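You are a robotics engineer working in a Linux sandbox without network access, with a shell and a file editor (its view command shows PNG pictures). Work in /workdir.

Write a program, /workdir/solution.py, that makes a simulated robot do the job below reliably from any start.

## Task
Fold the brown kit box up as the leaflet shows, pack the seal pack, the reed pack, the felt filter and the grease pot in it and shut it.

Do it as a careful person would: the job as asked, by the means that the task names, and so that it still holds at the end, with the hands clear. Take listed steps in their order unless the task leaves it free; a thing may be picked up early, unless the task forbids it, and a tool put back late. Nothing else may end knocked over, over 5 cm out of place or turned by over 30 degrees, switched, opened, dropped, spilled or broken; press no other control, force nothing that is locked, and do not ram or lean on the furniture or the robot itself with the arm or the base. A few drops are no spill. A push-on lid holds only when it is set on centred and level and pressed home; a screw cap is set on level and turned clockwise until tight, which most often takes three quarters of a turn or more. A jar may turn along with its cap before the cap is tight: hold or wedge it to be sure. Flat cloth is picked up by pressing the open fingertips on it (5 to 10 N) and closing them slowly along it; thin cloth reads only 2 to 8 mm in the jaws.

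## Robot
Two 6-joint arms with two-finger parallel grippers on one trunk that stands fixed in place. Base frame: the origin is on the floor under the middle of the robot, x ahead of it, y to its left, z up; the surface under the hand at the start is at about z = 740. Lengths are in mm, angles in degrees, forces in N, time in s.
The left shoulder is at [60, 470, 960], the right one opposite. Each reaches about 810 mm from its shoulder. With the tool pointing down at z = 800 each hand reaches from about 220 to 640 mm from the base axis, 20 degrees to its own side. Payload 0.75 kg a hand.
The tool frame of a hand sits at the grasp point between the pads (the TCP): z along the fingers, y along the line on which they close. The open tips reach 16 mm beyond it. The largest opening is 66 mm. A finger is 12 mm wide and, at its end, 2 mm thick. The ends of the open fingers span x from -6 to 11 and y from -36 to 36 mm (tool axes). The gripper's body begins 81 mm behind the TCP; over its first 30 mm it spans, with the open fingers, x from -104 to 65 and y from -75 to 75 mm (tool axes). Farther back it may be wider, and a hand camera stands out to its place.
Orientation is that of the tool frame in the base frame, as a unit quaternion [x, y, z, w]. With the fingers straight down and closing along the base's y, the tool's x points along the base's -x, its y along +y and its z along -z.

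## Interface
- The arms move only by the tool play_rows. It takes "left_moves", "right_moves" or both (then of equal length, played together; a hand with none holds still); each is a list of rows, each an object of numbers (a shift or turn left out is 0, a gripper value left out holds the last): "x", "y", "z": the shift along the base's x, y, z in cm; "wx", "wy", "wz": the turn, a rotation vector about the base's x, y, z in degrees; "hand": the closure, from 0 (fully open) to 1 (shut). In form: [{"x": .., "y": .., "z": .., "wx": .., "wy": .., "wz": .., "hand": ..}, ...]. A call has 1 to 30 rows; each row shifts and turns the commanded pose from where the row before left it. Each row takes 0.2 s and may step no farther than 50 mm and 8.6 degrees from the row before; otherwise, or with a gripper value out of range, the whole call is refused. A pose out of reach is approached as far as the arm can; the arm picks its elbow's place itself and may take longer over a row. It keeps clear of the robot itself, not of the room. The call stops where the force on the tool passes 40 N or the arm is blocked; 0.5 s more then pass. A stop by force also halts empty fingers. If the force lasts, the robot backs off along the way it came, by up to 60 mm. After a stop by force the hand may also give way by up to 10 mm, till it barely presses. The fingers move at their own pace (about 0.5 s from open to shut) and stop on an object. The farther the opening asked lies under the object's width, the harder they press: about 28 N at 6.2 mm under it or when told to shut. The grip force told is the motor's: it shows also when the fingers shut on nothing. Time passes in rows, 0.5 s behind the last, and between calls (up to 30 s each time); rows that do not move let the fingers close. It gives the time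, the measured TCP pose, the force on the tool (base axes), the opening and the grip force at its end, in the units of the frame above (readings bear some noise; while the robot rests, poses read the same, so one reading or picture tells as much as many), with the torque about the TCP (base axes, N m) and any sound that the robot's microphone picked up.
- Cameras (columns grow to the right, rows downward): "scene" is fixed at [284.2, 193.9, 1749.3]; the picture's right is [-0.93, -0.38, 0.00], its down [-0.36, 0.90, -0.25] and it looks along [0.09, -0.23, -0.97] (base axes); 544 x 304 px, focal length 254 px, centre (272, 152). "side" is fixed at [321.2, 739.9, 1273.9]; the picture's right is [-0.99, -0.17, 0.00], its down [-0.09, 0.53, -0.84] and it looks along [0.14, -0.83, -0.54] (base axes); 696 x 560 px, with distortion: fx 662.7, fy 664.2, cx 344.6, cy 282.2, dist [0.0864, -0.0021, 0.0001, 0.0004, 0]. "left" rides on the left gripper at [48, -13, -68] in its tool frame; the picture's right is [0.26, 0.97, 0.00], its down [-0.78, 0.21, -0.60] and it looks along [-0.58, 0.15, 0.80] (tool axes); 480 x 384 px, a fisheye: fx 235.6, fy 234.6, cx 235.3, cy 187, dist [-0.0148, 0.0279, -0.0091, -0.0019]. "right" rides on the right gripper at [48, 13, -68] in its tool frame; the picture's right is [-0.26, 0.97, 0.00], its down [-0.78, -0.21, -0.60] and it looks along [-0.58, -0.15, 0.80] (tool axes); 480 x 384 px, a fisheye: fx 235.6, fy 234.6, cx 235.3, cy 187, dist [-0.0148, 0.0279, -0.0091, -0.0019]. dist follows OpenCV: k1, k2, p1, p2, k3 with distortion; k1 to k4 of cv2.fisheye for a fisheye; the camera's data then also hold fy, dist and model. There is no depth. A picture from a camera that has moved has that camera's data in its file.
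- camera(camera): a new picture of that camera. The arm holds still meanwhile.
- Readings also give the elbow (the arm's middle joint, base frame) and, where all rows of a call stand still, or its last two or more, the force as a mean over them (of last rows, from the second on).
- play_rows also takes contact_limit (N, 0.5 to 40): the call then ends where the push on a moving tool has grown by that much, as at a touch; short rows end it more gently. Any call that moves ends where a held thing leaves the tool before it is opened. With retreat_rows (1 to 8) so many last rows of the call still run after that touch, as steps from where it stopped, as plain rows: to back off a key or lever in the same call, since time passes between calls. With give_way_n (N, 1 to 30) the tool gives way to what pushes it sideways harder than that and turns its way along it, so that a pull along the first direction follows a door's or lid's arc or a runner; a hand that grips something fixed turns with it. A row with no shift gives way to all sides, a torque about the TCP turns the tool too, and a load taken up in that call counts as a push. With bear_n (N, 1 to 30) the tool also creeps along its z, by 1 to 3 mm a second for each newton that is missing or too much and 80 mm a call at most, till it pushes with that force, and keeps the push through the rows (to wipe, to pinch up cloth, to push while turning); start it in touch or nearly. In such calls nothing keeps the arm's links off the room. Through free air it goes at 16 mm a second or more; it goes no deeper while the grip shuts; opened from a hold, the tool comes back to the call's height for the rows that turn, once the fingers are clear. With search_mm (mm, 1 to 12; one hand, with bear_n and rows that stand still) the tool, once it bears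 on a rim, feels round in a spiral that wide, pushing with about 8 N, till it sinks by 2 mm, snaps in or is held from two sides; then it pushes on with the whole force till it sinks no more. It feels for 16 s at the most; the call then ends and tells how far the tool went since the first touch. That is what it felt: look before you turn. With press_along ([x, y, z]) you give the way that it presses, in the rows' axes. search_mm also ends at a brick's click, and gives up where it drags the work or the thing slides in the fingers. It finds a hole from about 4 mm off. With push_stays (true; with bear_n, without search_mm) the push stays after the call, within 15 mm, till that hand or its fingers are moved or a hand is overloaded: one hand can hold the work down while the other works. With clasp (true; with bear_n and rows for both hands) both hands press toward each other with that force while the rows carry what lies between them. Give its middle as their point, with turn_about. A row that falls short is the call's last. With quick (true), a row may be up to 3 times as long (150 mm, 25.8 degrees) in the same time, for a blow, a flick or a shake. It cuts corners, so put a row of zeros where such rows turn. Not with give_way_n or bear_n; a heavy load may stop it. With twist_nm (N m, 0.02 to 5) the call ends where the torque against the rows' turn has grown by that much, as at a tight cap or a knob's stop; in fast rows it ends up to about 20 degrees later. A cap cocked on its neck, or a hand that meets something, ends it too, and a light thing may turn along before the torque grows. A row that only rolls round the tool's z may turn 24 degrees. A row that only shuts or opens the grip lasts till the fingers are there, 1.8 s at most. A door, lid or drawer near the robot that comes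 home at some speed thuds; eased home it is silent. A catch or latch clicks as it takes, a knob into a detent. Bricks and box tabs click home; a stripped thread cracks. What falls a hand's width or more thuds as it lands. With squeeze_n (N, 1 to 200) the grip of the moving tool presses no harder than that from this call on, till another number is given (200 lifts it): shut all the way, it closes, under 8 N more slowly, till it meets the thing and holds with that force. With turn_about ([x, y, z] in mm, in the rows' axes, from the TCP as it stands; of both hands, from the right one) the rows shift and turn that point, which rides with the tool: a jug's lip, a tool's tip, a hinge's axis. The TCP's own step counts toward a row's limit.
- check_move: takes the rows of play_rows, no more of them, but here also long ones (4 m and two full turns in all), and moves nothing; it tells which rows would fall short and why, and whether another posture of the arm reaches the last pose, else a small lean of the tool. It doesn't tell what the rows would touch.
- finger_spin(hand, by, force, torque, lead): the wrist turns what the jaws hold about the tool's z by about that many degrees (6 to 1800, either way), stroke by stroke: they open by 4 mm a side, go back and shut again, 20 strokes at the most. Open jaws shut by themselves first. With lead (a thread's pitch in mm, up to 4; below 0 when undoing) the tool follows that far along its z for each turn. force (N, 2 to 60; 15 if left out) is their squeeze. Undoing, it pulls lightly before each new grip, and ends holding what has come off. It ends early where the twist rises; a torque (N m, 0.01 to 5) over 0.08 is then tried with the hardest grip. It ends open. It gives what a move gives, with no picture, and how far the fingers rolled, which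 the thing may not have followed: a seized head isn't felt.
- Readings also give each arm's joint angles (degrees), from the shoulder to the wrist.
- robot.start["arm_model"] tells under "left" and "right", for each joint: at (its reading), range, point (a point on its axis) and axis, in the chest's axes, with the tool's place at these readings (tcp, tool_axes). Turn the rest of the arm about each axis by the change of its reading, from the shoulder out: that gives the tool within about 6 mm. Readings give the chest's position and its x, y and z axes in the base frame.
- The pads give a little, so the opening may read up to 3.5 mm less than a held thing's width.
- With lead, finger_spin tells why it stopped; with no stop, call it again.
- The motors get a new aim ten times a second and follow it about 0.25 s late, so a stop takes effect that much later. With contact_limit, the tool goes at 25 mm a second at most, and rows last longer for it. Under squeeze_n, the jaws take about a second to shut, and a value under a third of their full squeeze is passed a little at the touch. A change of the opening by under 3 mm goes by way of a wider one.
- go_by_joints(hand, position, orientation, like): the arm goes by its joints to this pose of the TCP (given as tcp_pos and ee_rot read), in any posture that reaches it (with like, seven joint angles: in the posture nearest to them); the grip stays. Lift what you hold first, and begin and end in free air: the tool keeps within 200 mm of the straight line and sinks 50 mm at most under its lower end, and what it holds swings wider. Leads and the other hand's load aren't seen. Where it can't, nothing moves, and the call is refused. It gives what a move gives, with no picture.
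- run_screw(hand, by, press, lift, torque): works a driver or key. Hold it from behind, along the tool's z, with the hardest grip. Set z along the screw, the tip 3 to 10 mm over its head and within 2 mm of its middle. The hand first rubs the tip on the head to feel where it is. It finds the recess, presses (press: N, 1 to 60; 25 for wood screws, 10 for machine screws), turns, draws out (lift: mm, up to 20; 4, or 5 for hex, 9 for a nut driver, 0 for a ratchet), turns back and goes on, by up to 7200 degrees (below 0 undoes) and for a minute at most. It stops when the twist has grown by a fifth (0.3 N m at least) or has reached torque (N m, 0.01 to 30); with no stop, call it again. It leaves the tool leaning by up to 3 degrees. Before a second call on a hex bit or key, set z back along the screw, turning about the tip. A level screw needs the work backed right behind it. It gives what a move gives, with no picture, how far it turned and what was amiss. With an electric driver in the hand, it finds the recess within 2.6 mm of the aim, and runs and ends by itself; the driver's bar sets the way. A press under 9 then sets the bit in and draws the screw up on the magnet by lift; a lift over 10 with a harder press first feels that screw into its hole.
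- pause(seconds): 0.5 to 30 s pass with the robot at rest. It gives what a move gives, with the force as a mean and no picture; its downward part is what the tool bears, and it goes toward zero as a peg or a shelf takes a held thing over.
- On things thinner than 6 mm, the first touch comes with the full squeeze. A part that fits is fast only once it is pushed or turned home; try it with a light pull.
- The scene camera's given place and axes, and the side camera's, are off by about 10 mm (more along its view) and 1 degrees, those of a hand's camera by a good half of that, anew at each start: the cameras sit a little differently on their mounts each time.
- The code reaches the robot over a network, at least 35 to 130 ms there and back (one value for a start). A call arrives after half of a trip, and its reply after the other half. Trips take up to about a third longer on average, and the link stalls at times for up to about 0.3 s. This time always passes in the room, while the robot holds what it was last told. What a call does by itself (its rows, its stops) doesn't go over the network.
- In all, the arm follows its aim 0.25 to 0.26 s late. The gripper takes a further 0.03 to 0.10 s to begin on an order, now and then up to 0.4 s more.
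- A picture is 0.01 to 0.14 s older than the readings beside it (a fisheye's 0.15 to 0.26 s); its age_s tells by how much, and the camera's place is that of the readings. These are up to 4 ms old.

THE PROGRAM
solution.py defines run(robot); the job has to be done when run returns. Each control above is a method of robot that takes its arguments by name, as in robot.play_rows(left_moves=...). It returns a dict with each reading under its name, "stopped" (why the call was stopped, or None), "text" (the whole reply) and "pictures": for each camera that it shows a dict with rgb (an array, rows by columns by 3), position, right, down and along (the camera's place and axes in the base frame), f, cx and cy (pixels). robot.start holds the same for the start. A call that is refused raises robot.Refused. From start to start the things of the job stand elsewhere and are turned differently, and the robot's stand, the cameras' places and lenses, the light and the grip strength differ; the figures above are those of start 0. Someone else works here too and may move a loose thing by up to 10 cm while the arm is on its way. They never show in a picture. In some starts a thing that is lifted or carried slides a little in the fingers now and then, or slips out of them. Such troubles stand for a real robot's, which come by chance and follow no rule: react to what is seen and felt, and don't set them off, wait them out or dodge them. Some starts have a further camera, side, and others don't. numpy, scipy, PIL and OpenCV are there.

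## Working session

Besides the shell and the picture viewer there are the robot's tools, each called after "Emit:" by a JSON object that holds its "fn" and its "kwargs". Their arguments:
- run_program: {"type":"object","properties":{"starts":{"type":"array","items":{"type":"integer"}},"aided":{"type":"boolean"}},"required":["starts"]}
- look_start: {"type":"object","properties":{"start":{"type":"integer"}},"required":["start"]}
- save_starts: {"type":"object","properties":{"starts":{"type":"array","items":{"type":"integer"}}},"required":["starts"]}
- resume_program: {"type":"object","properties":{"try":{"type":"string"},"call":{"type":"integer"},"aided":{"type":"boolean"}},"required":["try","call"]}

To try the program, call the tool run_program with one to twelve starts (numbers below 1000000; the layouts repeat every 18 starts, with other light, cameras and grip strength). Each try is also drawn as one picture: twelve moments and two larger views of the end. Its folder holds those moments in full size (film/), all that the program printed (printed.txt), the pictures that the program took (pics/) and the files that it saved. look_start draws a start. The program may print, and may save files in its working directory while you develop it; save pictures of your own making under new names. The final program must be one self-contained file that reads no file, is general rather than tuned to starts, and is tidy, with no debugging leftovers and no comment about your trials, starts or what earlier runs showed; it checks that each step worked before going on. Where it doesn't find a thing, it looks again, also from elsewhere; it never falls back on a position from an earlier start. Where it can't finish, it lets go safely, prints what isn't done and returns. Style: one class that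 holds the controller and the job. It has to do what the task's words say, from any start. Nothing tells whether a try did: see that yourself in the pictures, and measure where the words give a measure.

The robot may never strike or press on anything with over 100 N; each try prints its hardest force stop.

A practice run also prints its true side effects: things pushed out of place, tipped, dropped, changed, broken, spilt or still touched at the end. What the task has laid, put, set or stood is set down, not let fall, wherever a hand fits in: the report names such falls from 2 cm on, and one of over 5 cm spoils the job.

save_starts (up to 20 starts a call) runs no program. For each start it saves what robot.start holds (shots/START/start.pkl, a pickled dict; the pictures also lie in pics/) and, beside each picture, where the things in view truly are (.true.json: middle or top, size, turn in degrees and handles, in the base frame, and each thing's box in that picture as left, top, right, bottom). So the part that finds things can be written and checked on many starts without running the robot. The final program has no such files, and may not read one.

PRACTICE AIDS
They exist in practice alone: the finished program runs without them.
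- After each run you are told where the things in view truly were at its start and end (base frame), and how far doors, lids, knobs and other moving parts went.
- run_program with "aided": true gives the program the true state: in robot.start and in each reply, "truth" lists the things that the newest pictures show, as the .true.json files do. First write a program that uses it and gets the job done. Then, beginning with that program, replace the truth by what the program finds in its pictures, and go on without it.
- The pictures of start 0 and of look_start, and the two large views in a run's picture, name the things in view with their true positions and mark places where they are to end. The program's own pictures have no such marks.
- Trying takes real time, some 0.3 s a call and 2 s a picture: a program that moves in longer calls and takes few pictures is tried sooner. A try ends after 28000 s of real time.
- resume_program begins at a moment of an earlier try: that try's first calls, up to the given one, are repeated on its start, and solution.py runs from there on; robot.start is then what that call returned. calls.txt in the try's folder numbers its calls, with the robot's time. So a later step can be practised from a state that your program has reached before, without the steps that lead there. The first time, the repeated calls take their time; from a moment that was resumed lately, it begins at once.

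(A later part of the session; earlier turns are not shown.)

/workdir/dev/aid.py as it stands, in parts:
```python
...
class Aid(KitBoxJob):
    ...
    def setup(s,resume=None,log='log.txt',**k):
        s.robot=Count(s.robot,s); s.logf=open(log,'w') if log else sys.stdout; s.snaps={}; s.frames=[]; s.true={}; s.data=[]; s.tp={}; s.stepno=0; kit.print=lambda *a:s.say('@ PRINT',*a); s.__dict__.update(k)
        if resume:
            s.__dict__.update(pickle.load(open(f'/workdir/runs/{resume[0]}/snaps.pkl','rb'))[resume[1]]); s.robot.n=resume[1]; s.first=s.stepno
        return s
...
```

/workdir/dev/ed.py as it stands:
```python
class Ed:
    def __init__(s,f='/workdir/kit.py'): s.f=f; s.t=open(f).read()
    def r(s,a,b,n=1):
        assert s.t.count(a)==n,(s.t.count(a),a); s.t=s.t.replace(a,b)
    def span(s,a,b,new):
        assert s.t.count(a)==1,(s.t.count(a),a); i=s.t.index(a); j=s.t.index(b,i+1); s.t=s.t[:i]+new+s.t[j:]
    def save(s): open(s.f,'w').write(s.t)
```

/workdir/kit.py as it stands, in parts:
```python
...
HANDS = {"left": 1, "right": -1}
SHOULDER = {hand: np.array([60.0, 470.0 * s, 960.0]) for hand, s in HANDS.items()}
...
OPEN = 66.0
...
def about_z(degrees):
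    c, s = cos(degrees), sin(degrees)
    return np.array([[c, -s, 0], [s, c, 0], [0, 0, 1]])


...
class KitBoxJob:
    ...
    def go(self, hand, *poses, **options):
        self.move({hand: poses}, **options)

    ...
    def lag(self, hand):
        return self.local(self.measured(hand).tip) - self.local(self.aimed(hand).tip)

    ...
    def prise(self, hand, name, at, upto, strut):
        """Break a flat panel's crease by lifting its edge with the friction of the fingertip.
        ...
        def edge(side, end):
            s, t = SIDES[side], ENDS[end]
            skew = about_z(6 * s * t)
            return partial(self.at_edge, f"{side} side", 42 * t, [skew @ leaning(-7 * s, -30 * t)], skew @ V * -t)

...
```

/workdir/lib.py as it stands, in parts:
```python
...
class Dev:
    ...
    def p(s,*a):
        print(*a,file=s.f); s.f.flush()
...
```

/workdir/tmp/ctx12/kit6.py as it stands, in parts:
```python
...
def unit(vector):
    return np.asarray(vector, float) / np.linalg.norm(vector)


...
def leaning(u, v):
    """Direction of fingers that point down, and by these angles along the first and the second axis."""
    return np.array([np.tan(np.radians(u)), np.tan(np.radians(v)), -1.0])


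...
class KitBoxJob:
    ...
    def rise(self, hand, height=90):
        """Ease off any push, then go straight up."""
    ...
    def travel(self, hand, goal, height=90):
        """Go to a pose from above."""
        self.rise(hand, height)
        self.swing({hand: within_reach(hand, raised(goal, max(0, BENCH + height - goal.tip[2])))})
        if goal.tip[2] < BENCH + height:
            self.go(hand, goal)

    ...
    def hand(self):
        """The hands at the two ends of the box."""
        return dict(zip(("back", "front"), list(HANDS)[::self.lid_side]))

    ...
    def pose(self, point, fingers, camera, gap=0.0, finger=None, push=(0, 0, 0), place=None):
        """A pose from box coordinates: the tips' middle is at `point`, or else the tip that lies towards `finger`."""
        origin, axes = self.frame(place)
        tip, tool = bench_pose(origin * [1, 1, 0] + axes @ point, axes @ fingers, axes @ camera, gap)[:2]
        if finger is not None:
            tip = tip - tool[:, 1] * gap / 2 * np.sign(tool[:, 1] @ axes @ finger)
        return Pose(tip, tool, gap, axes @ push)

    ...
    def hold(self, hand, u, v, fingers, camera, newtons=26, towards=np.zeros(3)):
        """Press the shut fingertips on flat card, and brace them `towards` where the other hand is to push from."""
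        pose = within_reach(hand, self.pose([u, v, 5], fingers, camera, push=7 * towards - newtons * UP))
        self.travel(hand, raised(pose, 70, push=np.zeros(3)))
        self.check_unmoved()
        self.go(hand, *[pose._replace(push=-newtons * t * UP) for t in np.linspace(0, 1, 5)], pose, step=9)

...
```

Emit:
{"fn": "resume_program", "kwargs": {"try": "091_start201", "call": 436, "aided": true}}

```text
start 201: the program ran to its end; ended at 1051 s after 3 calls; force stops 3, the hardest at 40 N; side effects: kit box lid is still touched; picture: runs/095_start201/film.png
truly, at the start (base frame, mm): brown kit box middle [424.0, -60.0, 741.0], turned 18.0 degrees; seal pack middle [586.0, 332.0, 750.0], turned 160.0 degrees; brown kit box inside top [424.0, -58.0, 743.0], turned 18.0 degrees; reed pack middle [347.0, 329.0, 749.0], turned 14.0 degrees; felt filter middle [335.0, -308.0, 750.0], turned 102.0 degrees; grease pot middle [501.0, -331.0, 750.0], turned -69.0 degrees; brown kit box lid middle [359.0, 141.0, 741.0], turned to -0.0 degrees (shut 90.0, open 0.0); brown kit box left lid wing middle [256.0, 111.0, 741.0], turned to 0.0 degrees (shut 90.0, open 0.0); brown kit box back wall middle [391.0, 43.0, 741.0], turned to -0.0 degrees (shut 90.0, open 0.0); brown kit box left back ear middle [279.0, 6.0, 741.0], turned to 0.0 degrees (shut 90.0, open 0.0); brown kit box lid flap middle [329.0, 235.0, 741.0], turned to 0.0 degrees (shut 90.0, open 0.0); brown kit box right lid wing middle [460.0, 177.0, 741.0], turned to 0.0 degrees (shut 90.0, open 0.0); brown kit box right back ear middle [503.0, 79.0, 741.0], turned to 0.0 degrees (shut 90.0, open 0.0); brown kit box left side middle [312.0, -96.0, 741.0], turned to 0.0 degrees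 (shut 90.0, open 0.0); brown kit box left front ear middle [345.0, -199.0, 741.0], turned to -0.0 degrees (shut 90.0, open 0.0); brown kit box right side middle [537.0, -24.0, 741.0], turned to -0.0 degrees (shut 90.0, open 0.0)
truly, at the end (base frame, mm): brown kit box middle [418.0, -62.0, 742.0], turned 2.0 degrees; seal pack middle [586.0, 332.0, 750.0], turned 160.0 degrees; brown kit box inside top [418.0, -61.0, 743.0], turned 2.0 degrees; reed pack middle [331.0, 367.0, 749.0], turned 14.0 degrees; felt filter middle [338.0, -339.0, 750.0], turned 102.0 degrees; grease pot middle [501.0, -331.0, 750.0], turned -69.0 degrees; brown kit box left lid wing middle [303.0, 148.0, 742.0], turned to 0.2 degrees (shut 90.0, open 0.0); brown kit box lid middle [410.0, 149.0, 741.0], turned to 0.1 degrees (shut 90.0, open 0.0); brown kit box back wall middle [414.0, 46.0, 741.0], turned to -0.1 degrees (shut 90.0, open 0.0); brown kit box right lid wing middle [494.0, 155.0, 762.0], turned to 98.3 degrees (shut 90.0, open 0.0); brown kit box right back ear middle [476.0, 21.0, 767.0], turned to 84.8 degrees (shut 90.0, open 0.0); brown kit box left back ear middle [353.0, 15.0, 767.0], turned to 86.5 degrees (shut 90.0, open 0.0); brown kit box lid flap middle [407.0, 247.0, 741.0], turned to 0.0 degrees (shut 90.0, open 0.0); brown kit box right side middle [509.0, -59.0, 768.0], turned to 91.4 degrees (shut 90.0, open 0.0); brown kit box left side middle [327.0, -66.0, 768.0], turned to 91.4 degrees (shut 90.0, open 0.0); brown kit box inner wall middle [420.0, -137.0, 768.0], turned to 88.1 degrees (shut 90.0, open 0.0)
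truly, parts that move: brown kit box lid turns from 90 (shut) to 0 (open) degrees: -0 at the start, -0.3 to 0.1 on the way, 0.1 at the end; brown kit box left lid wing turns from 90 (shut) to 0 (open) degrees: 0 at the start, 0 to 0.2 on the way, 0.2 at the end; brown kit box back wall turns from 90 (shut) to 0 (open) degrees: -0 at the start, -0.1 to 0.3 on the way, -0.1 at the end; brown kit box left back ear turns from 90 (shut) to 0 (open) degrees: 0 at the start, -53.6 to 145.4 on the way, 86.5 at the end; brown kit box lid flap turns from 90 (shut) to 0 (open) degrees: 0 at the start, 0 to 0 on the way, 0 at the end; brown kit box right lid wing turns from 90 (shut) to 0 (open) degrees: 0 at the start, 0 to 164.1 on the way, 98.3 at the end; brown kit box right back ear turns from 90 (shut) to 0 (open) degrees: 0 at the start, -70.4 to 144.1 on the way, 84.8 at the end; brown kit box left side turns from 90 (shut) to 0 (open) degrees: 0 at the start, 0 to 153.3 on the way, 91.4 at the end
[418. -62.   2.] (0.2, 373) (0.1, 373) (-0.1, 373)
left [-107.1  225.1    3.4] [-28.6, 11.4, 12.4]
right [ 16.4 175.1   5.6] [11.0, 5.2, 17.8]
```

Emit:
{"fn": "resume_program", "kwargs": {"try": "091_start201", "call": 438, "aided": true}}

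```text
start 201: the program ran to its end; ended at 1060 s after 3 calls; force stops 0; side effects: kit box lid is still touched; picture: runs/096_start201/film.png
truly, at the start (base frame, mm): brown kit box middle [424.0, -60.0, 741.0], turned 18.0 degrees; seal pack middle [586.0, 332.0, 750.0], turned 160.0 degrees; brown kit box inside top [424.0, -58.0, 743.0], turned 18.0 degrees; reed pack middle [347.0, 329.0, 749.0], turned 14.0 degrees; felt filter middle [335.0, -308.0, 750.0], turned 102.0 degrees; grease pot middle [501.0, -331.0, 750.0], turned -69.0 degrees; brown kit box lid middle [359.0, 141.0, 741.0], turned to -0.0 degrees (shut 90.0, open 0.0); brown kit box left lid wing middle [256.0, 111.0, 741.0], turned to 0.0 degrees (shut 90.0, open 0.0); brown kit box back wall middle [391.0, 43.0, 741.0], turned to -0.0 degrees (shut 90.0, open 0.0); brown kit box left back ear middle [279.0, 6.0, 741.0], turned to 0.0 degrees (shut 90.0, open 0.0); brown kit box lid flap middle [329.0, 235.0, 741.0], turned to 0.0 degrees (shut 90.0, open 0.0); brown kit box right lid wing middle [460.0, 177.0, 741.0], turned to 0.0 degrees (shut 90.0, open 0.0); brown kit box right back ear middle [503.0, 79.0, 741.0], turned to 0.0 degrees (shut 90.0, open 0.0); brown kit box left side middle [312.0, -96.0, 741.0], turned to 0.0 degrees (shut 90.0, open 0.0); brown kit box left front ear middle [345.0, -199.0, 741.0], turned to -0.0 degrees (shut 90.0, open 0.0); brown kit box right side middle [537.0, -24.0, 741.0], turned to -0.0 degrees (shut 90.0, open 0.0)
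truly, at the end (base frame, mm): brown kit box middle [418.0, -62.0, 742.0], turned 2.0 degrees; seal pack middle [586.0, 332.0, 750.0], turned 160.0 degrees; reed pack middle [331.0, 367.0, 749.0], turned 14.0 degrees; felt filter middle [338.0, -339.0, 750.0], turned 102.0 degrees; grease pot middle [501.0, -331.0, 750.0], turned -69.0 degrees; brown kit box lid middle [410.0, 149.0, 741.0], turned to 0.1 degrees (shut 90.0, open 0.0); brown kit box left lid wing middle [303.0, 148.0, 742.0], turned to 0.2 degrees (shut 90.0, open 0.0); brown kit box back wall middle [414.0, 46.0, 741.0], turned to -0.1 degrees (shut 90.0, open 0.0); brown kit box right lid wing middle [494.0, 155.0, 762.0], turned to 98.2 degrees (shut 90.0, open 0.0); brown kit box right back ear middle [476.0, 21.0, 767.0], turned to 84.8 degrees (shut 90.0, open 0.0); brown kit box left back ear middle [353.0, 15.0, 767.0], turned to 86.5 degrees (shut 90.0, open 0.0); brown kit box lid flap middle [406.0, 247.0, 741.0], turned to 0.0 degrees (shut 90.0, open 0.0); brown kit box right side middle [508.0, -59.0, 768.0], turned to 91.4 degrees (shut 90.0, open 0.0); brown kit box left side middle [327.0, -66.0, 768.0], turned to 91.4 degrees (shut 90.0, open 0.0); brown kit box inner wall middle [420.0, -137.0, 768.0], turned to 88.1 degrees (shut 90.0, open 0.0); brown kit box wall top middle [420.0, -141.0, 794.0], turned to 91.2 degrees (shut 90.0, open 0.0)
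truly, parts that move: brown kit box lid turns from 90 (shut) to 0 (open) degrees: -0 at the start, -0 to 0.1 on the way, 0.1 at the end; brown kit box left lid wing turns from 90 (shut) to 0 (open) degrees: 0 at the start, 0 to 0.2 on the way, 0.2 at the end; brown kit box back wall turns from 90 (shut) to 0 (open) degrees: -0 at the start, -0.1 to -0 on the way, -0.1 at the end; brown kit box left back ear turns from 90 (shut) to 0 (open) degrees: 0 at the start, 0 to 86.5 on the way, 86.5 at the end; brown kit box lid flap turns from 90 (shut) to 0 (open) degrees: 0 at the start, 0 to 0 on the way, 0 at the end; brown kit box right lid wing turns from 90 (shut) to 0 (open) degrees: 0 at the start, 0 to 98.3 on the way, 98.2 at the end; brown kit box right back ear turns from 90 (shut) to 0 (open) degrees: 0 at the start, 0 to 84.8 on the way, 84.8 at the end; brown kit box left side turns from 90 (shut) to 0 (open) degrees: 0 at the start, 0 to 91.4 on the way, 91.4 at the end
[418. -62.   2.] (0.2, 373) (0.1, 373) (-0.1, 373)
left [-75.6 227.1  33. ] [1.2, -2.3, -7.0]
right [ 15.9 175.    6. ] [11.6, 5.4, 19.9]
```

```bash
cd /workdir && ./S 094 201 '^@(2|3|6|10|11) ' && cat > solution.py <<'E'
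import sys; sys.path[:0]=['/workdir','/workdir/dev']
from aid import *
def engage(s,hand,at,skew,weight):
    away=unit((at().tip-SHOULDER[hand])*[1,1,0]); inward=at(strut=1).push; d=skew*unit(away-inward*(away@inward))
    st=lambda **k:(lambda p:p._replace(tip=p.tip+d))(at(beyond=8,**k))
    s.go(hand, st(below=-12), st(), st(lift=-5), step=7); f0=s.reading[f"{hand}_wrist_force"][2]
    height = np.clip(s.lag(hand)[2] - 0.5 + max(f0 - 12, 0) / 6, -1, 3)
    pushes = (3, 8), (3, 8), (4, 6), *np.linspace((5, 3), (13, 2), 5)
    W=[at(0, strut, -down * weight, 2 * weight - height) for strut, down in pushes]
    s.go(hand, st(below=-height - 1),*W[:3], step=3.5); a=s.lag(hand),np.round(s.reading[f"{hand}_wrist_force"])
    s.go(hand, *W[3:], step=3.5)
    print(skew,weight,f'{f0:.0f} {height:.1f}',*a,s.lag(hand),np.round(s.reading[f"{hand}_wrist_force"]),file=s.out,flush=True)
def run(robot):
    j=Aid(robot).setup(resume=('094_start201',345)); F,B=j.hand['front'],j.hand['back']; s=-1
    j.state=lambda:0; j.out=open('out.txt','w')
    j.travel(B, j.pose([100 * s, 300, 90], leaning(0, -18), -V, OPEN))
    j.hold(F, -20 * s, 174, leaning(12, 32), V, towards=s * U)
    for along in (227,224,230,226,228):
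      for skew,w in ((0,.6),(12,.6),(12,1),(20,1)):
        at = partial(j.at_edge, 'near wing', along, [leaning(-7 * s, -18 - 7 * s), leaning(-7 * s, -22 - 3 * s)], -V,beyond=-2)
        try:
            j.travel(B, at(below=-25, beyond=8)); engage(j,B,at,skew,w)
            j.go(B,at(0,6),at(0,0),at(beyond=8,below=-3))
        except Setback as e: print(skew,w,'STOP',str(e)[18:45],file=j.out,flush=True); j.rise(B); j.hold(F, -20 * s, 174, leaning(12, 32), V, towards=s * U)
E
```

```text
@2 #115 190s fold up one side
@3 #139 268s fold up the other side
@6 #212 487s roll the front wall in
@10 #345 832s fold the near wing
@10 #373 890s fold the near wing
@11 #400 971s fold the flap
```

Emit:
{"fn": "resume_program", "kwargs": {"try": "094_start201", "call": 345, "aided": true}}

```text
start 201: the program ran to its end; ended at 1061 s after 145 calls; force stops 0; side effects: kit box lid is still touched; picture: runs/097_start201/film.png
truly, at the start (base frame, mm): brown kit box middle [424.0, -60.0, 741.0], turned 18.0 degrees; seal pack middle [586.0, 332.0, 750.0], turned 160.0 degrees; brown kit box inside top [424.0, -58.0, 743.0], turned 18.0 degrees; reed pack middle [347.0, 329.0, 749.0], turned 14.0 degrees; felt filter middle [335.0, -308.0, 750.0], turned 102.0 degrees; grease pot middle [501.0, -331.0, 750.0], turned -69.0 degrees; brown kit box lid middle [359.0, 141.0, 741.0], turned to -0.0 degrees (shut 90.0, open 0.0); brown kit box left lid wing middle [256.0, 111.0, 741.0], turned to 0.0 degrees (shut 90.0, open 0.0); brown kit box back wall middle [391.0, 43.0, 741.0], turned to -0.0 degrees (shut 90.0, open 0.0); brown kit box left back ear middle [279.0, 6.0, 741.0], turned to 0.0 degrees (shut 90.0, open 0.0); brown kit box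 lid flap middle [329.0, 235.0, 741.0], turned to 0.0 degrees (shut 90.0, open 0.0); brown kit box right lid wing middle [460.0, 177.0, 741.0], turned to 0.0 degrees (shut 90.0, open 0.0); brown kit box right back ear middle [503.0, 79.0, 741.0], turned to 0.0 degrees (shut 90.0, open 0.0); brown kit box left side middle [312.0, -96.0, 741.0], turned to 0.0 degrees (shut 90.0, open 0.0); brown kit box left front ear middle [345.0, -199.0, 741.0], turned to -0.0 degrees (shut 90.0, open 0.0); brown kit box right side middle [537.0, -24.0, 741.0], turned to -0.0 degrees (shut 90.0, open 0.0)
truly, at the end (base frame, mm): brown kit box middle [417.0, -65.0, 742.0], turned 1.0 degrees; seal pack middle [586.0, 332.0, 750.0], turned 160.0 degrees; brown kit box inside top [417.0, -63.0, 743.0], turned 1.0 degrees; reed pack middle [329.0, 366.0, 749.0], turned 14.0 degrees; felt filter middle [337.0, -339.0, 750.0], turned 102.0 degrees; grease pot middle [501.0, -331.0, 750.0], turned -69.0 degrees; brown kit box left lid wing middle [307.0, 148.0, 742.0], turned to 0.9 degrees (shut 90.0, open 0.0); brown kit box lid middle [414.0, 146.0, 741.0], turned to 0.1 degrees (shut 90.0, open 0.0); brown kit box back wall middle [416.0, 43.0, 741.0], turned to -0.1 degrees (shut 90.0, open 0.0); brown kit box right lid wing middle [498.0, 151.0, 762.0], turned to 97.9 degrees (shut 90.0, open 0.0); brown kit box right back ear middle [478.0, 17.0, 767.0], turned to 84.6 degrees (shut 90.0, open 0.0); brown kit box left back ear middle [355.0, 14.0, 767.0], turned to 86.8 degrees (shut 90.0, open 0.0); brown kit box lid flap middle [413.0, 245.0, 741.0], turned to 0.1 degrees (shut 90.0, open 0.0); brown kit box right side middle [508.0, -64.0, 768.0], turned to 91.3 degrees (shut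 90.0, open 0.0); brown kit box left side middle [326.0, -66.0, 768.0], turned to 91.1 degrees (shut 90.0, open 0.0); brown kit box inner wall middle [419.0, -140.0, 768.0], turned to 89.2 degrees (shut 90.0, open 0.0)
truly, parts that move: brown kit box lid turns from 90 (shut) to 0 (open) degrees: -0 at the start, -0.2 to 0.1 on the way, 0.1 at the end; brown kit box left lid wing turns from 90 (shut) to 0 (open) degrees: 0 at the start, 0 to 0.9 on the way, 0.9 at the end; brown kit box back wall turns from 90 (shut) to 0 (open) degrees: -0 at the start, -0.2 to 0.4 on the way, -0.1 at the end; brown kit box left back ear turns from 90 (shut) to 0 (open) degrees: 0 at the start, -59.1 to 145.9 on the way, 86.8 at the end; brown kit box lid flap turns from 90 (shut) to 0 (open) degrees: 0 at the start, 0 to 0.1 on the way, 0.1 at the end; brown kit box right lid wing turns from 90 (shut) to 0 (open) degrees: 0 at the start, 0 to 163.8 on the way, 97.9 at the end; brown kit box right back ear turns from 90 (shut) to 0 (open) degrees: 0 at the start, -69.6 to 142.4 on the way, 84.6 at the end; brown kit box left side turns from 90 (shut) to 0 (open) degrees: 0 at the start, 0 to 154.9 on the way, 91.1 at the end
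```

```bash
cd /workdir; sort -s -n -k1,1 -k2,2 runs/097_start201/out.txt | sed 's/  */ /g; s/\. / /g; s/\.\]/]/g; s/\[ /[/g'
```

```text
0 0.6 8 -0.2 [-8.4 -1.3 1 ] [-21 11 18] [-0.8 -1.5 2 ] [-19 8 9]
0 0.6 12 0.1 [-5.1 0.4 1.1] [-17 12 15] [-0.5 -0.6 1 ] [-20 10 12]
0 0.6 10 0.1 [-6.4 0.4 1 ] [-16 10 14] [-0.8 -0.3 1 ] [-19 11 10]
0 0.6 15 -0.1 [-6 -1.1 0.9] [-16 9 12] [-0.6 -1.7 1.3] [-19 7 12]
0 0.6 4 -0.4 [-6.1 -0.7 1.3] [-16 9 17] [-1.1 -1.2 1.8] [-24 13 16]
12 0.6 7 -0.3 [-4.8 -7.4 1.4] [-5 -10 6] [-0.4 -4.5 2.1] [-10 -8 2]
12 0.6 3 0.9 [-0.8 -3 0.6] [-0 -8 -3] [-0.5 -2.7 1 ] [-8 -8 -6]
12 0.6 8 -0.3 [-3.7 -7.8 2.2] [-8 -8 6] [-0.9 -5.1 1.9] [-10 -7 2]
12 0.6 4 0.9 [-1.6 -2.6 0.6] [-2 -5 -5] [-0.9 -1.5 0.5] [-9 -5 -5]
12 0.6 10 0.1 [-1.5 -4.4 1.2] [0 -6 5] [-0.8 -3.3 1.5] [-11 -4 -2]
12 1 4 0.3 [-6.3 -9.9 1.5] [-6 -12 8] [-0.6 -5.6 2.1] [-13 -6 5]
12 1 3 0.3 [-7 -10 2.3] [-10 -7 7] [-0.2 -4.6 2.2] [-10 -5 0]
12 1 6 -0.2 [-6.9 -11.7 2.7] [-7 -14 10] [-3 -7.3 2.3] [-15 -3 11]
12 1 5 -0.1 [-6.3 -11.5 2 ] [-9 -11 10] [-1.3 -7.2 2.4] [-12 -7 11]
12 1 4 0.4 [-5.7 -7.6 1.7] [-6 -9 6] [-1 -4 2.3] [-11 -5 5]
20 1 10 0.0 [-1.4 -4.3 2.2] [-2 -9 -4] [-0.6 -4 2.9] [-7 -9 -4]
20 1 6 0.5 [-1.2 -4.1 2.1] [-0 -9 -0] [0.2 -3.1 2.7] [-12 -5 -4]
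20 1 10 0.2 [-3.1 -5.3 2.1] [2 -11 2] [-0.2 -4.1 3 ] [-8 -6 -4]
20 1 7 0.1 [-0.9 -4.6 2.2] [-1 -9 -0] [-0.3 -3.5 2.4] [-7 -9 -2]
20 1 5 -0.2 [-0.8 -3.2 3 ] [-4 -3 4] [-1 -1.9 2.5] [-12 -2 -4]
```

```bash
cd /workdir && sed -i 's/for skew,w in ((0,.6),(12,.6),(12,1),(20,1))/for skew,w in ((0,.6),(3,.6),(5,.6),(7,.6),(0,1),(5,1))/' solution.py
```

```text
(no output)
```

Emit:
{"fn": "resume_program", "kwargs": {"try": "094_start201", "call": 345, "aided": true}}

```text
start 201: the program ran to its end; ended at 1174 s after 232 calls; force stops 3, the hardest at 40 N; side effects: kit box lid is still touched; picture: runs/098_start201/film.png
truly, at the start (base frame, mm): brown kit box middle [424.0, -60.0, 741.0], turned 18.0 degrees; seal pack middle [586.0, 332.0, 750.0], turned 160.0 degrees; brown kit box inside top [424.0, -58.0, 743.0], turned 18.0 degrees; reed pack middle [347.0, 329.0, 749.0], turned 14.0 degrees; felt filter middle [335.0, -308.0, 750.0], turned 102.0 degrees; grease pot middle [501.0, -331.0, 750.0], turned -69.0 degrees; brown kit box lid middle [359.0, 141.0, 741.0], turned to -0.0 degrees (shut 90.0, open 0.0); brown kit box left lid wing middle [256.0, 111.0, 741.0], turned to 0.0 degrees (shut 90.0, open 0.0); brown kit box back wall middle [391.0, 43.0, 741.0], turned to -0.0 degrees (shut 90.0, open 0.0); brown kit box left back ear middle [279.0, 6.0, 741.0], turned to 0.0 degrees (shut 90.0, open 0.0); brown kit box lid flap middle [329.0, 235.0, 741.0], turned to 0.0 degrees (shut 90.0, open 0.0); brown kit box right lid wing middle [460.0, 177.0, 741.0], turned to 0.0 degrees (shut 90.0, open 0.0); brown kit box right back ear middle [503.0, 79.0, 741.0], turned to 0.0 degrees (shut 90.0, open 0.0); brown kit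 box left side middle [312.0, -96.0, 741.0], turned to 0.0 degrees (shut 90.0, open 0.0); brown kit box left front ear middle [345.0, -199.0, 741.0], turned to -0.0 degrees (shut 90.0, open 0.0); brown kit box right side middle [537.0, -24.0, 741.0], turned to -0.0 degrees (shut 90.0, open 0.0)
truly, at the end (base frame, mm): brown kit box middle [418.0, -66.0, 742.0], turned 2.0 degrees; seal pack middle [586.0, 332.0, 750.0], turned 160.0 degrees; brown kit box inside top [418.0, -64.0, 743.0], turned 2.0 degrees; reed pack middle [329.0, 366.0, 749.0], turned 14.0 degrees; felt filter middle [337.0, -339.0, 750.0], turned 102.0 degrees; grease pot middle [501.0, -331.0, 750.0], turned -69.0 degrees; brown kit box left lid wing middle [305.0, 146.0, 742.0], turned to 0.1 degrees (shut 90.0, open 0.0); brown kit box lid middle [413.0, 145.0, 741.0], turned to 0.1 degrees (shut 90.0, open 0.0); brown kit box back wall middle [415.0, 42.0, 741.0], turned to -0.1 degrees (shut 90.0, open 0.0); brown kit box right lid wing middle [497.0, 151.0, 762.0], turned to 97.8 degrees (shut 90.0, open 0.0); brown kit box right back ear middle [478.0, 17.0, 767.0], turned to 84.5 degrees (shut 90.0, open 0.0); brown kit box left back ear middle [354.0, 12.0, 768.0], turned to 86.7 degrees (shut 90.0, open 0.0); brown kit box lid flap middle [410.0, 244.0, 741.0], turned to 0.1 degrees (shut 90.0, open 0.0); brown kit box right side middle [509.0, -63.0, 768.0], turned to 91.3 degrees (shut 90.0, open 0.0); brown kit box left side middle [327.0, -68.0, 768.0], turned to 91.0 degrees (shut 90.0, open 0.0); brown kit box inner wall middle [420.0, -141.0, 768.0], turned to 89.2 degrees (shut 90.0, open 0.0)
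truly, parts that move: brown kit box lid turns from 90 (shut) to 0 (open) degrees: -0 at the start, -0 to 0.1 on the way, 0.1 at the end; brown kit box left lid wing turns from 90 (shut) to 0 (open) degrees: 0 at the start, -0.1 to 1.5 on the way, 0.1 at the end; brown kit box back wall turns from 90 (shut) to 0 (open) degrees: -0 at the start, -0.1 to -0 on the way, -0.1 at the end; brown kit box left back ear turns from 90 (shut) to 0 (open) degrees: 0 at the start, 0 to 87 on the way, 86.7 at the end; brown kit box lid flap turns from 90 (shut) to 0 (open) degrees: 0 at the start, 0 to 0.1 on the way, 0.1 at the end; brown kit box right lid wing turns from 90 (shut) to 0 (open) degrees: 0 at the start, 0 to 98.1 on the way, 97.8 at the end; brown kit box right back ear turns from 90 (shut) to 0 (open) degrees: 0 at the start, 0 to 84.8 on the way, 84.5 at the end; brown kit box left side turns from 90 (shut) to 0 (open) degrees: 0 at the start, 0 to 91.2 on the way, 91 at the end
```

```bash
cd /workdir; sort -s -k1,1n -k2,2n runs/098_start201/out.txt | sed 's/  */ /g; s/\. / /g; s/\.\]/]/g; s/\[ /[/g'
```

```text
0 0.6 8 -0.1 [-7.4 -1.1 1.1] [-19 11 17] [-1 -0.7 1.6] [-18 7 8]
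0 0.6 STOP : stopped in row 3 (left ha
0 0.6 12 -0.3 [-8.8 -2.2 1.4] [-21 11 18] [-1.4 -2 1.5] [-18 6 9]
0 0.6 12 -0.2 [-9.3 -0.5 1.5] [-20 12 17] [-1.4 -1.1 1.8] [-22 10 10]
0 0.6 12 -0.0 [-7.9 -1.4 1.2] [-19 9 15] [-2.5 -1.4 1 ] [-18 5 8]
0 1 10 0.0 [-7.3 0.3 1.6] [-20 14 20] [-2.9 -0.8 1.6] [-21 10 17]
0 1 5 0.1 [-6.7 -1.8 2.1] [-19 12 18] [-1.6 -1.1 1.8] [-21 8 16]
0 1 STOP : stopped in row 6 (left ha
0 1 7 -0.4 [-9.1 -0.6 1.9] [-22 13 19] [-2 -1.2 2.3] [-24 10 15]
0 1 STOP : stopped in row 5 (left ha
3 0.6 8 -0.6 [-5.8 -3.5 1.9] [-17 7 12] [-0.6 -2.9 1.8] [-17 2 10]
3 0.6 6 0.1 [-2.2 -1.7 1.4] [-13 7 9] [-1 -1.5 1.1] [-20 7 8]
3 0.6 10 -0.2 [-3.5 -2.5 1.3] [-14 7 10] [-1.7 -2.8 1.2] [-19 4 10]
3 0.6 4 0.2 [-2.5 -2.4 1.3] [-12 5 12] [-2.4 -2.4 1.1] [-19 6 11]
3 0.6 7 -0.1 [-4.3 -3.3 1.2] [-16 8 13] [-2.3 -3.3 1.4] [-16 2 10]
5 0.6 6 -0.0 [-1.9 -3 1.1] [-14 9 11] [-1.2 -3.4 1.5] [-17 6 10]
5 0.6 4 -0.0 [-2.1 -3.7 1.5] [-14 7 10] [-1.3 -4.1 1.9] [-21 10 10]
5 0.6 4 0.6 [-2.2 -1.4 0.9] [-11 5 5] [-2 -1.8 0.6] [-20 8 9]
5 0.6 8 -0.4 [-2.6 -3.3 1.7] [-12 5 10] [-2.3 -3.3 1.3] [-21 6 12]
5 0.6 4 0.4 [-2.5 -1.7 1.5] [-11 6 6] [-2 -2 1] [-24 11 14]
5 1 6 -0.5 [-7 -4.3 2.2] [-19 8 16] [-0.9 -3.5 3 ] [-22 8 12]
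5 1 4 0.8 [-4 -2.6 1.1] [-13 7 12] [-1.7 -2.9 1.4] [-17 3 11]
5 1 4 0.1 [-6.2 -5.4 1.8] [-17 6 12] [-1.7 -4.4 2.2] [-24 6 9]
5 1 4 -0.1 [-3.1 -4.1 2.4] [-14 4 10] [-1.9 -3.9 2.5] [-22 6 12]
5 1 4 1.3 [-2.8 -1.4 1.3] [-13 6 7] [-2.2 -1.2 0.7] [-24 11 16]
7 0.6 6 -0.0 [-1.4 -3.5 1.5] [-12 4 9] [-1 -4.3 1.7] [-17 3 11]
7 0.6 3 0.5 [-1.8 -4.9 1.2] [-10 5 4] [-1 -4.9 1.1] [-18 2 13]
7 0.6 8 0.1 [-2.2 -4.3 1.7] [-13 5 8] [-1.9 -4.2 1.3] [-20 3 11]
7 0.6 3 1.9 [-2.6 -6 0.6] [-10 0 3] [-2.1 -5.7 0.6] [-18 2 5]
7 0.6 4 0.4 [-2.7 -6.3 1.3] [-9 -2 7] [-2.2 -6.9 1.6] [-22 3 6]
```

```bash
cd /workdir && python3 - <<'E'
import sys; sys.path.insert(0,'dev')
from ed import Ed
e=Ed()
e.span('    def engage(self, hand, at):','    def prise(','''    def engage(self, hand, at):
        """Feel for the bench with the outer fingertip and slide it against the panel's edge. Gives the height felt.

        Slid straight away from the robot, the tip would jam on the bench: there it comes in aslant and bears less.
        """
        def outside(**options):
            pose = at(beyond=8, **options)
            return pose._replace(tip=pose.tip - slant * HANDS[hand] * about_z(self.place[2]) @ V)

        slant, weight = (6, 0.7) if at(strut=1).push[0] > 0.5 else (0, 1)
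        self.go(hand, outside(below=-12), outside(), outside(lift=-5), step=7)
        height = np.clip(self.lag(hand)[2] - 0.5 + max(self.reading[f"{hand}_wrist_force"][2] - 12, 0) / 6, -1, 3)
        pushes = (3, 8), (3, 8), (4, 6), *np.linspace((5, 3), (13, 2), 5)
        self.go(hand, outside(below=-height - 1),
                *[at(0, strut, -down * weight, 2 * weight - height) for strut, down in pushes], step=3.5)
        return height

''')
e.save()
E
cp kit.py tmp/ctx12/kit7.py; cp kit.py solution.py; python3 -c "import solution"; sed -n 1122,1326p kit.py
```

```text
        self.check_fold(6)

    # ------------------------------------------------------------ the things
    def note(self, name, views):
        """Note where a thing is, if one of these views shows it."""
        found = [find for view in views for find in spot(view, THINGS[name])]
        self.places.pop(name, None)
        if found:
            self.places[name] = max(found, key=lambda find: find[0])[1]
        return bool(found)

    def look_for(self, name, hand):
        self.wait(0.5)
        return self.note(name, [self.view(hand)])

    def search(self, name, near):
        """Look over the bench for a thing, beginning near a point."""
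        for x, y, lean in sorted(LOOKOUTS, key=lambda lookout: np.hypot(lookout[0] + 50 - near[0], lookout[1] - near[1])):
            hand = self.hand_for(y)
            self.travel(hand, within_reach(hand, bench_pose([x, y, 220], leaning(lean, 0), -U, OPEN)), 220)
            if self.look_for(name, hand):
                return
        raise Setback(f"the {name} is not to be seen")

    def hand_for(self, y):
        """The hand for this side of the bench; the other one gets out of its way."""
        hand, other = list(HANDS)[::1 if y > 0 else -1]
        if np.linalg.norm(self.aimed(other).tip - home_pose(other).tip) > 20:
            self.travel(other, home_pose(other), 220)
        return hand

    def obstacles(self, but):
        things = [thing_points(THINGS[name], place) for name, place in self.places.items() if name != but]
        return np.concatenate([STAND, self.box_points()[:, 0, 0], *things])

    def in_box(self, name):
        u, v, _ = self.local(thing_points(THINGS[name], self.places[name])).T
        return np.abs(u).max() < 81 and -65 < v.min() and v.max() < 72

    def grasp_for(self, name, hand):
        """The most upright grasp across a thing that the arm reaches and that touches nothing else."""
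        thing, (x, y, yaw), obstacles = THINGS[name], self.places[name], self.obstacles(name)
        floor = CARD if np.all(np.abs(self.local([x, y, BENCH])) < 90) else 0
        rolls = {roll: 0 for roll in range(0, 180, 20 if is_round(thing) else 180)}
        if not is_round(thing):
            rolls.update({90: 30} if thing.length < 60 else {-22: 15, 22: 15})
        now, options = self.aimed(hand), []
        reluctance = 16 if np.hypot(*(now.tip[:2] - [x, y])) < 40 else 1  # a hand over the thing keeps its roll
        for (roll, cost), flip, pitch, bank in product(rolls.items(), (0, 180), range(-48, 49, 4), (-10, -5, 0, 5, 10)):
            way = about_z(yaw + roll + flip)
            cost += abs(pitch) + 2.5 * abs(bank) + way[0, 0] + reluctance * np.linalg.norm(way[:, 0] - now.axes[:, 0])
            options.append((cost, way, pitch, bank))
        options.sort(key=lambda option: option[0])
        jaws = (OPEN, 5), (min(thing.width + 12, OPEN), 1), (min(thing.width + 8, OPEN), -4)
        for leeway, (gap, room) in product((1, -1.5), jaws):
            for _, way, pitch, bank in options:
                tips = [x, y, floor + 5 + gap / 2 * sin(abs(bank))] + 6 * sin(pitch) * way[:, 0]
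                pose = bench_pose(tips, way @ leaning(pitch, bank), way[:, 0], gap)
                if self.leeway(hand, pose) > leeway and min(clearance(raised(pose, up), obstacles) for up in (0, 40)) > room:
                    return pose
        raise Setback(f"no hand can get at the {name}")

    def pick(self, name):
        """Close in on a thing, looking as the hand goes, and take it. Gives the hand and its pose."""
        thing, height = THINGS[name], 90
        if name not in self.places:
            self.search(name, self.aimed(min(HANDS, key=lambda hand: self.aimed(hand).tip[2])).tip)
        for _ in range(9):
            place = self.places[name]
            hand = self.hand_for(place[1])
            grasp, now = self.grasp_for(name, hand), self.aimed(hand)
            above = within_reach(hand, raised(grasp, height))
            if np.linalg.norm(above.tip - now.tip) > 12 or np.abs(inverse(hand, above) - inverse(hand, now)).max() > 25:
                height = 90
                self.travel(hand, within_reach(hand, raised(grasp, height)), max(95, now.tip[2] - BENCH))
            elif height == 90:
                height = 35
                self.go(hand, within_reach(hand, raised(grasp, height)))
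            else:
                break
            if not self.look_for(name, hand):
                self.search(name, place)
        else:
            raise Setback(f"the {name} does not keep its place")
        self.go(hand, raised(grasp, 25), grasp, grasp, step=6)
        grasp = grasp._replace(gap=0)
        self.go(hand, grasp, grasp, grasp, grasp)
        if not thing.width - 8 < self.measured(hand).gap < thing.length + 2:
            self.release(hand, thing)
            raise Setback(f"the {name} is not between the fingers")
        self.carrying = hand, grasp, thing
        return hand, grasp

    def check_held(self):
        hand, _, thing = self.carrying
        if self.measured(hand).gap < thing.width / 2:
            raise Setback("it slipped out of the fingers")

    def set_down(self, pose):
        hand, _, thing = self.carrying
        self.check_held()
        self.go(hand, raised(pose, 10), step=10)
        self.go(hand, pose, pose._replace(push=-3 * UP), step=3)
        self.release(hand, thing)

    def release(self, hand, thing):
        self.carrying, now = None, self.aimed(hand)
        self.go(hand, *[Pose(now.tip, now.axes, min(max(thing.width, self.measured(hand).gap) + 10, OPEN))] * 4)
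        self.rise(hand)

    def put_back(self):
        if self.carrying:
            hand, grasp, _ = self.carrying
            try:
                self.check_held()
                self.travel(hand, raised(grasp, 20), 75)
                self.set_down(grasp)
            finally:
                self.carrying = None

    def work_zone(self):
        """Points that the box and the hands will sweep over from now on."""
        origin, axes = self.frame(self.station(*FOR_LID))
        lanes = origin + np.arange(-350, 451, 20)[:, None] * axes[:, 1]
        ways = np.concatenate([np.linspace(self.place, self.station(*station), 5) for station in FOR_SIDE.values()])
        return np.concatenate([lanes, *[self.box_points(place)[::3, 0, 0] for place in ways]])[:, :2]

    def set_aside(self, name, hand, grasp):
        """Put the thing in the hand on a free part of the bench where it can be taken from straight above."""
        zone, (x, y, yaw) = self.work_zone(), self.places[name]
        others = [place[:2] for other, place in self.places.items() if other != name]
        spots = [np.array(point) for point in product(range(330, 600, 15), range(-560, 561, 15))]
        for goal in sorted(spots, key=lambda point: np.hypot(*(point - [x, y]))):
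            if (np.hypot(*(goal - SHOULDER[hand][:2])) > 545 or np.hypot(*(zone - goal).T).min() < THINGS[name].length / 2 + 55
                    or any(np.hypot(*(other - goal)) < 100 for other in others)):
                continue
            for turn in (0, 30, -30, 60, -60, 90, -90):
                way = about_z(turn)
                pose = Pose(np.r_[goal, 0] + way @ (grasp.tip - [x, y, 0]), way @ grasp.axes, 0)
                if self.leeway(hand, pose) > 3 and clearance(pose._replace(gap=OPEN), self.obstacles(name)) > 10:
                    self.travel(hand, raised(pose, 25), 40)
                    self.set_down(pose)
                    self.places[name] = np.r_[goal, yaw + turn]
                    if not self.look_for(name, hand):
                        self.search(name, goal)
                    return
        raise Setback(f"there is no free place for the {name}")

    def make_room(self):
        """Set aside the things that are in the way, and fetch those that lie too far out."""
        for name in THINGS:
            if name not in self.places:
                self.search(name, self.place)
        for name, thing in THINGS.items():
            place = self.places[name][:2]
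            if (np.hypot(*(self.work_zone() - place).T).min() < thing.length / 2 + 40
                    or min(np.hypot(*(shoulder[:2] - place)) for shoulder in SHOULDER.values()) > 610):
                self.set_aside(name, *self.pick(name))

    def pack(self, name):
        thing = THINGS[name]
        self.bring_box(FOR_PACKING, (10, 20, 6))
        for _ in range(3):
            hand, grasp = self.pick(name)
            if grasp.axes[2, 2] < -cos(9) and self.measured(hand).gap < thing.width + 1:
                break
            self.set_aside(name, hand, grasp)
        else:
            raise Setback(f"the {name} cannot be taken from above")
        slot = self.pose([-self.lid_side * thing.slot[0], thing.slot[1], CARD + 5], leaning(0, 0), -V)
        self.travel(hand, within_reach(hand, raised(slot, 67)), 75)
        self.check_held()
        self.check_unmoved()
        goal = within_reach(hand, slot._replace(tip=slot.tip - self.slid(hand, thing) * slot.axes[:, 0]))
        self.go(hand, raised(goal, 55))
        self.set_down(goal)
        if not self.look_for(name, hand):
            self.search(name, slot.tip)
        askew = not is_round(thing) and abs(cos(self.places[name][2] - self.place[2])) > sin(15)
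        if askew or np.abs(self.places[name] - slot.tip)[:2].max() > 7:
            raise Setback(f"the {name} does not lie at its place in the box")

    def slid(self, hand, thing):
        """How far along the fingers' width the thing in the hand is off their middle."""
        view, (tip, axes) = self.view(hand), self.measured(hand)[:2]
        evidence, yaw = thing_evidence(view, thing), np.degrees(np.arctan2(axes[1, 0], axes[0, 0]))

        def match(shift):
            x, y, z = tip + shift * axes[:, 0]
            return evidence[thing_cover(view, thing, [x, y, yaw], z - BENCH - 4)].mean()

        return max(range(-20, 21), key=match)

    def check_packing(self):
        """Look at all things once more, since putting one in may have disturbed another."""
        views = []
        for s in HANDS.values():
            hand = self.hand_for(s)
            above = bench_pose([self.place[0] - 10, self.place[1] + 25 * s, 140], leaning(0, 0), -U, OPEN)
            self.travel(hand, within_reach(hand, above), 140)
            self.wait(0.5)
            views.append(self.view(hand))
        for name in [name for name in THINGS if not (self.note(name, views) and self.in_box(name))]:
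            self.pack(name)
```

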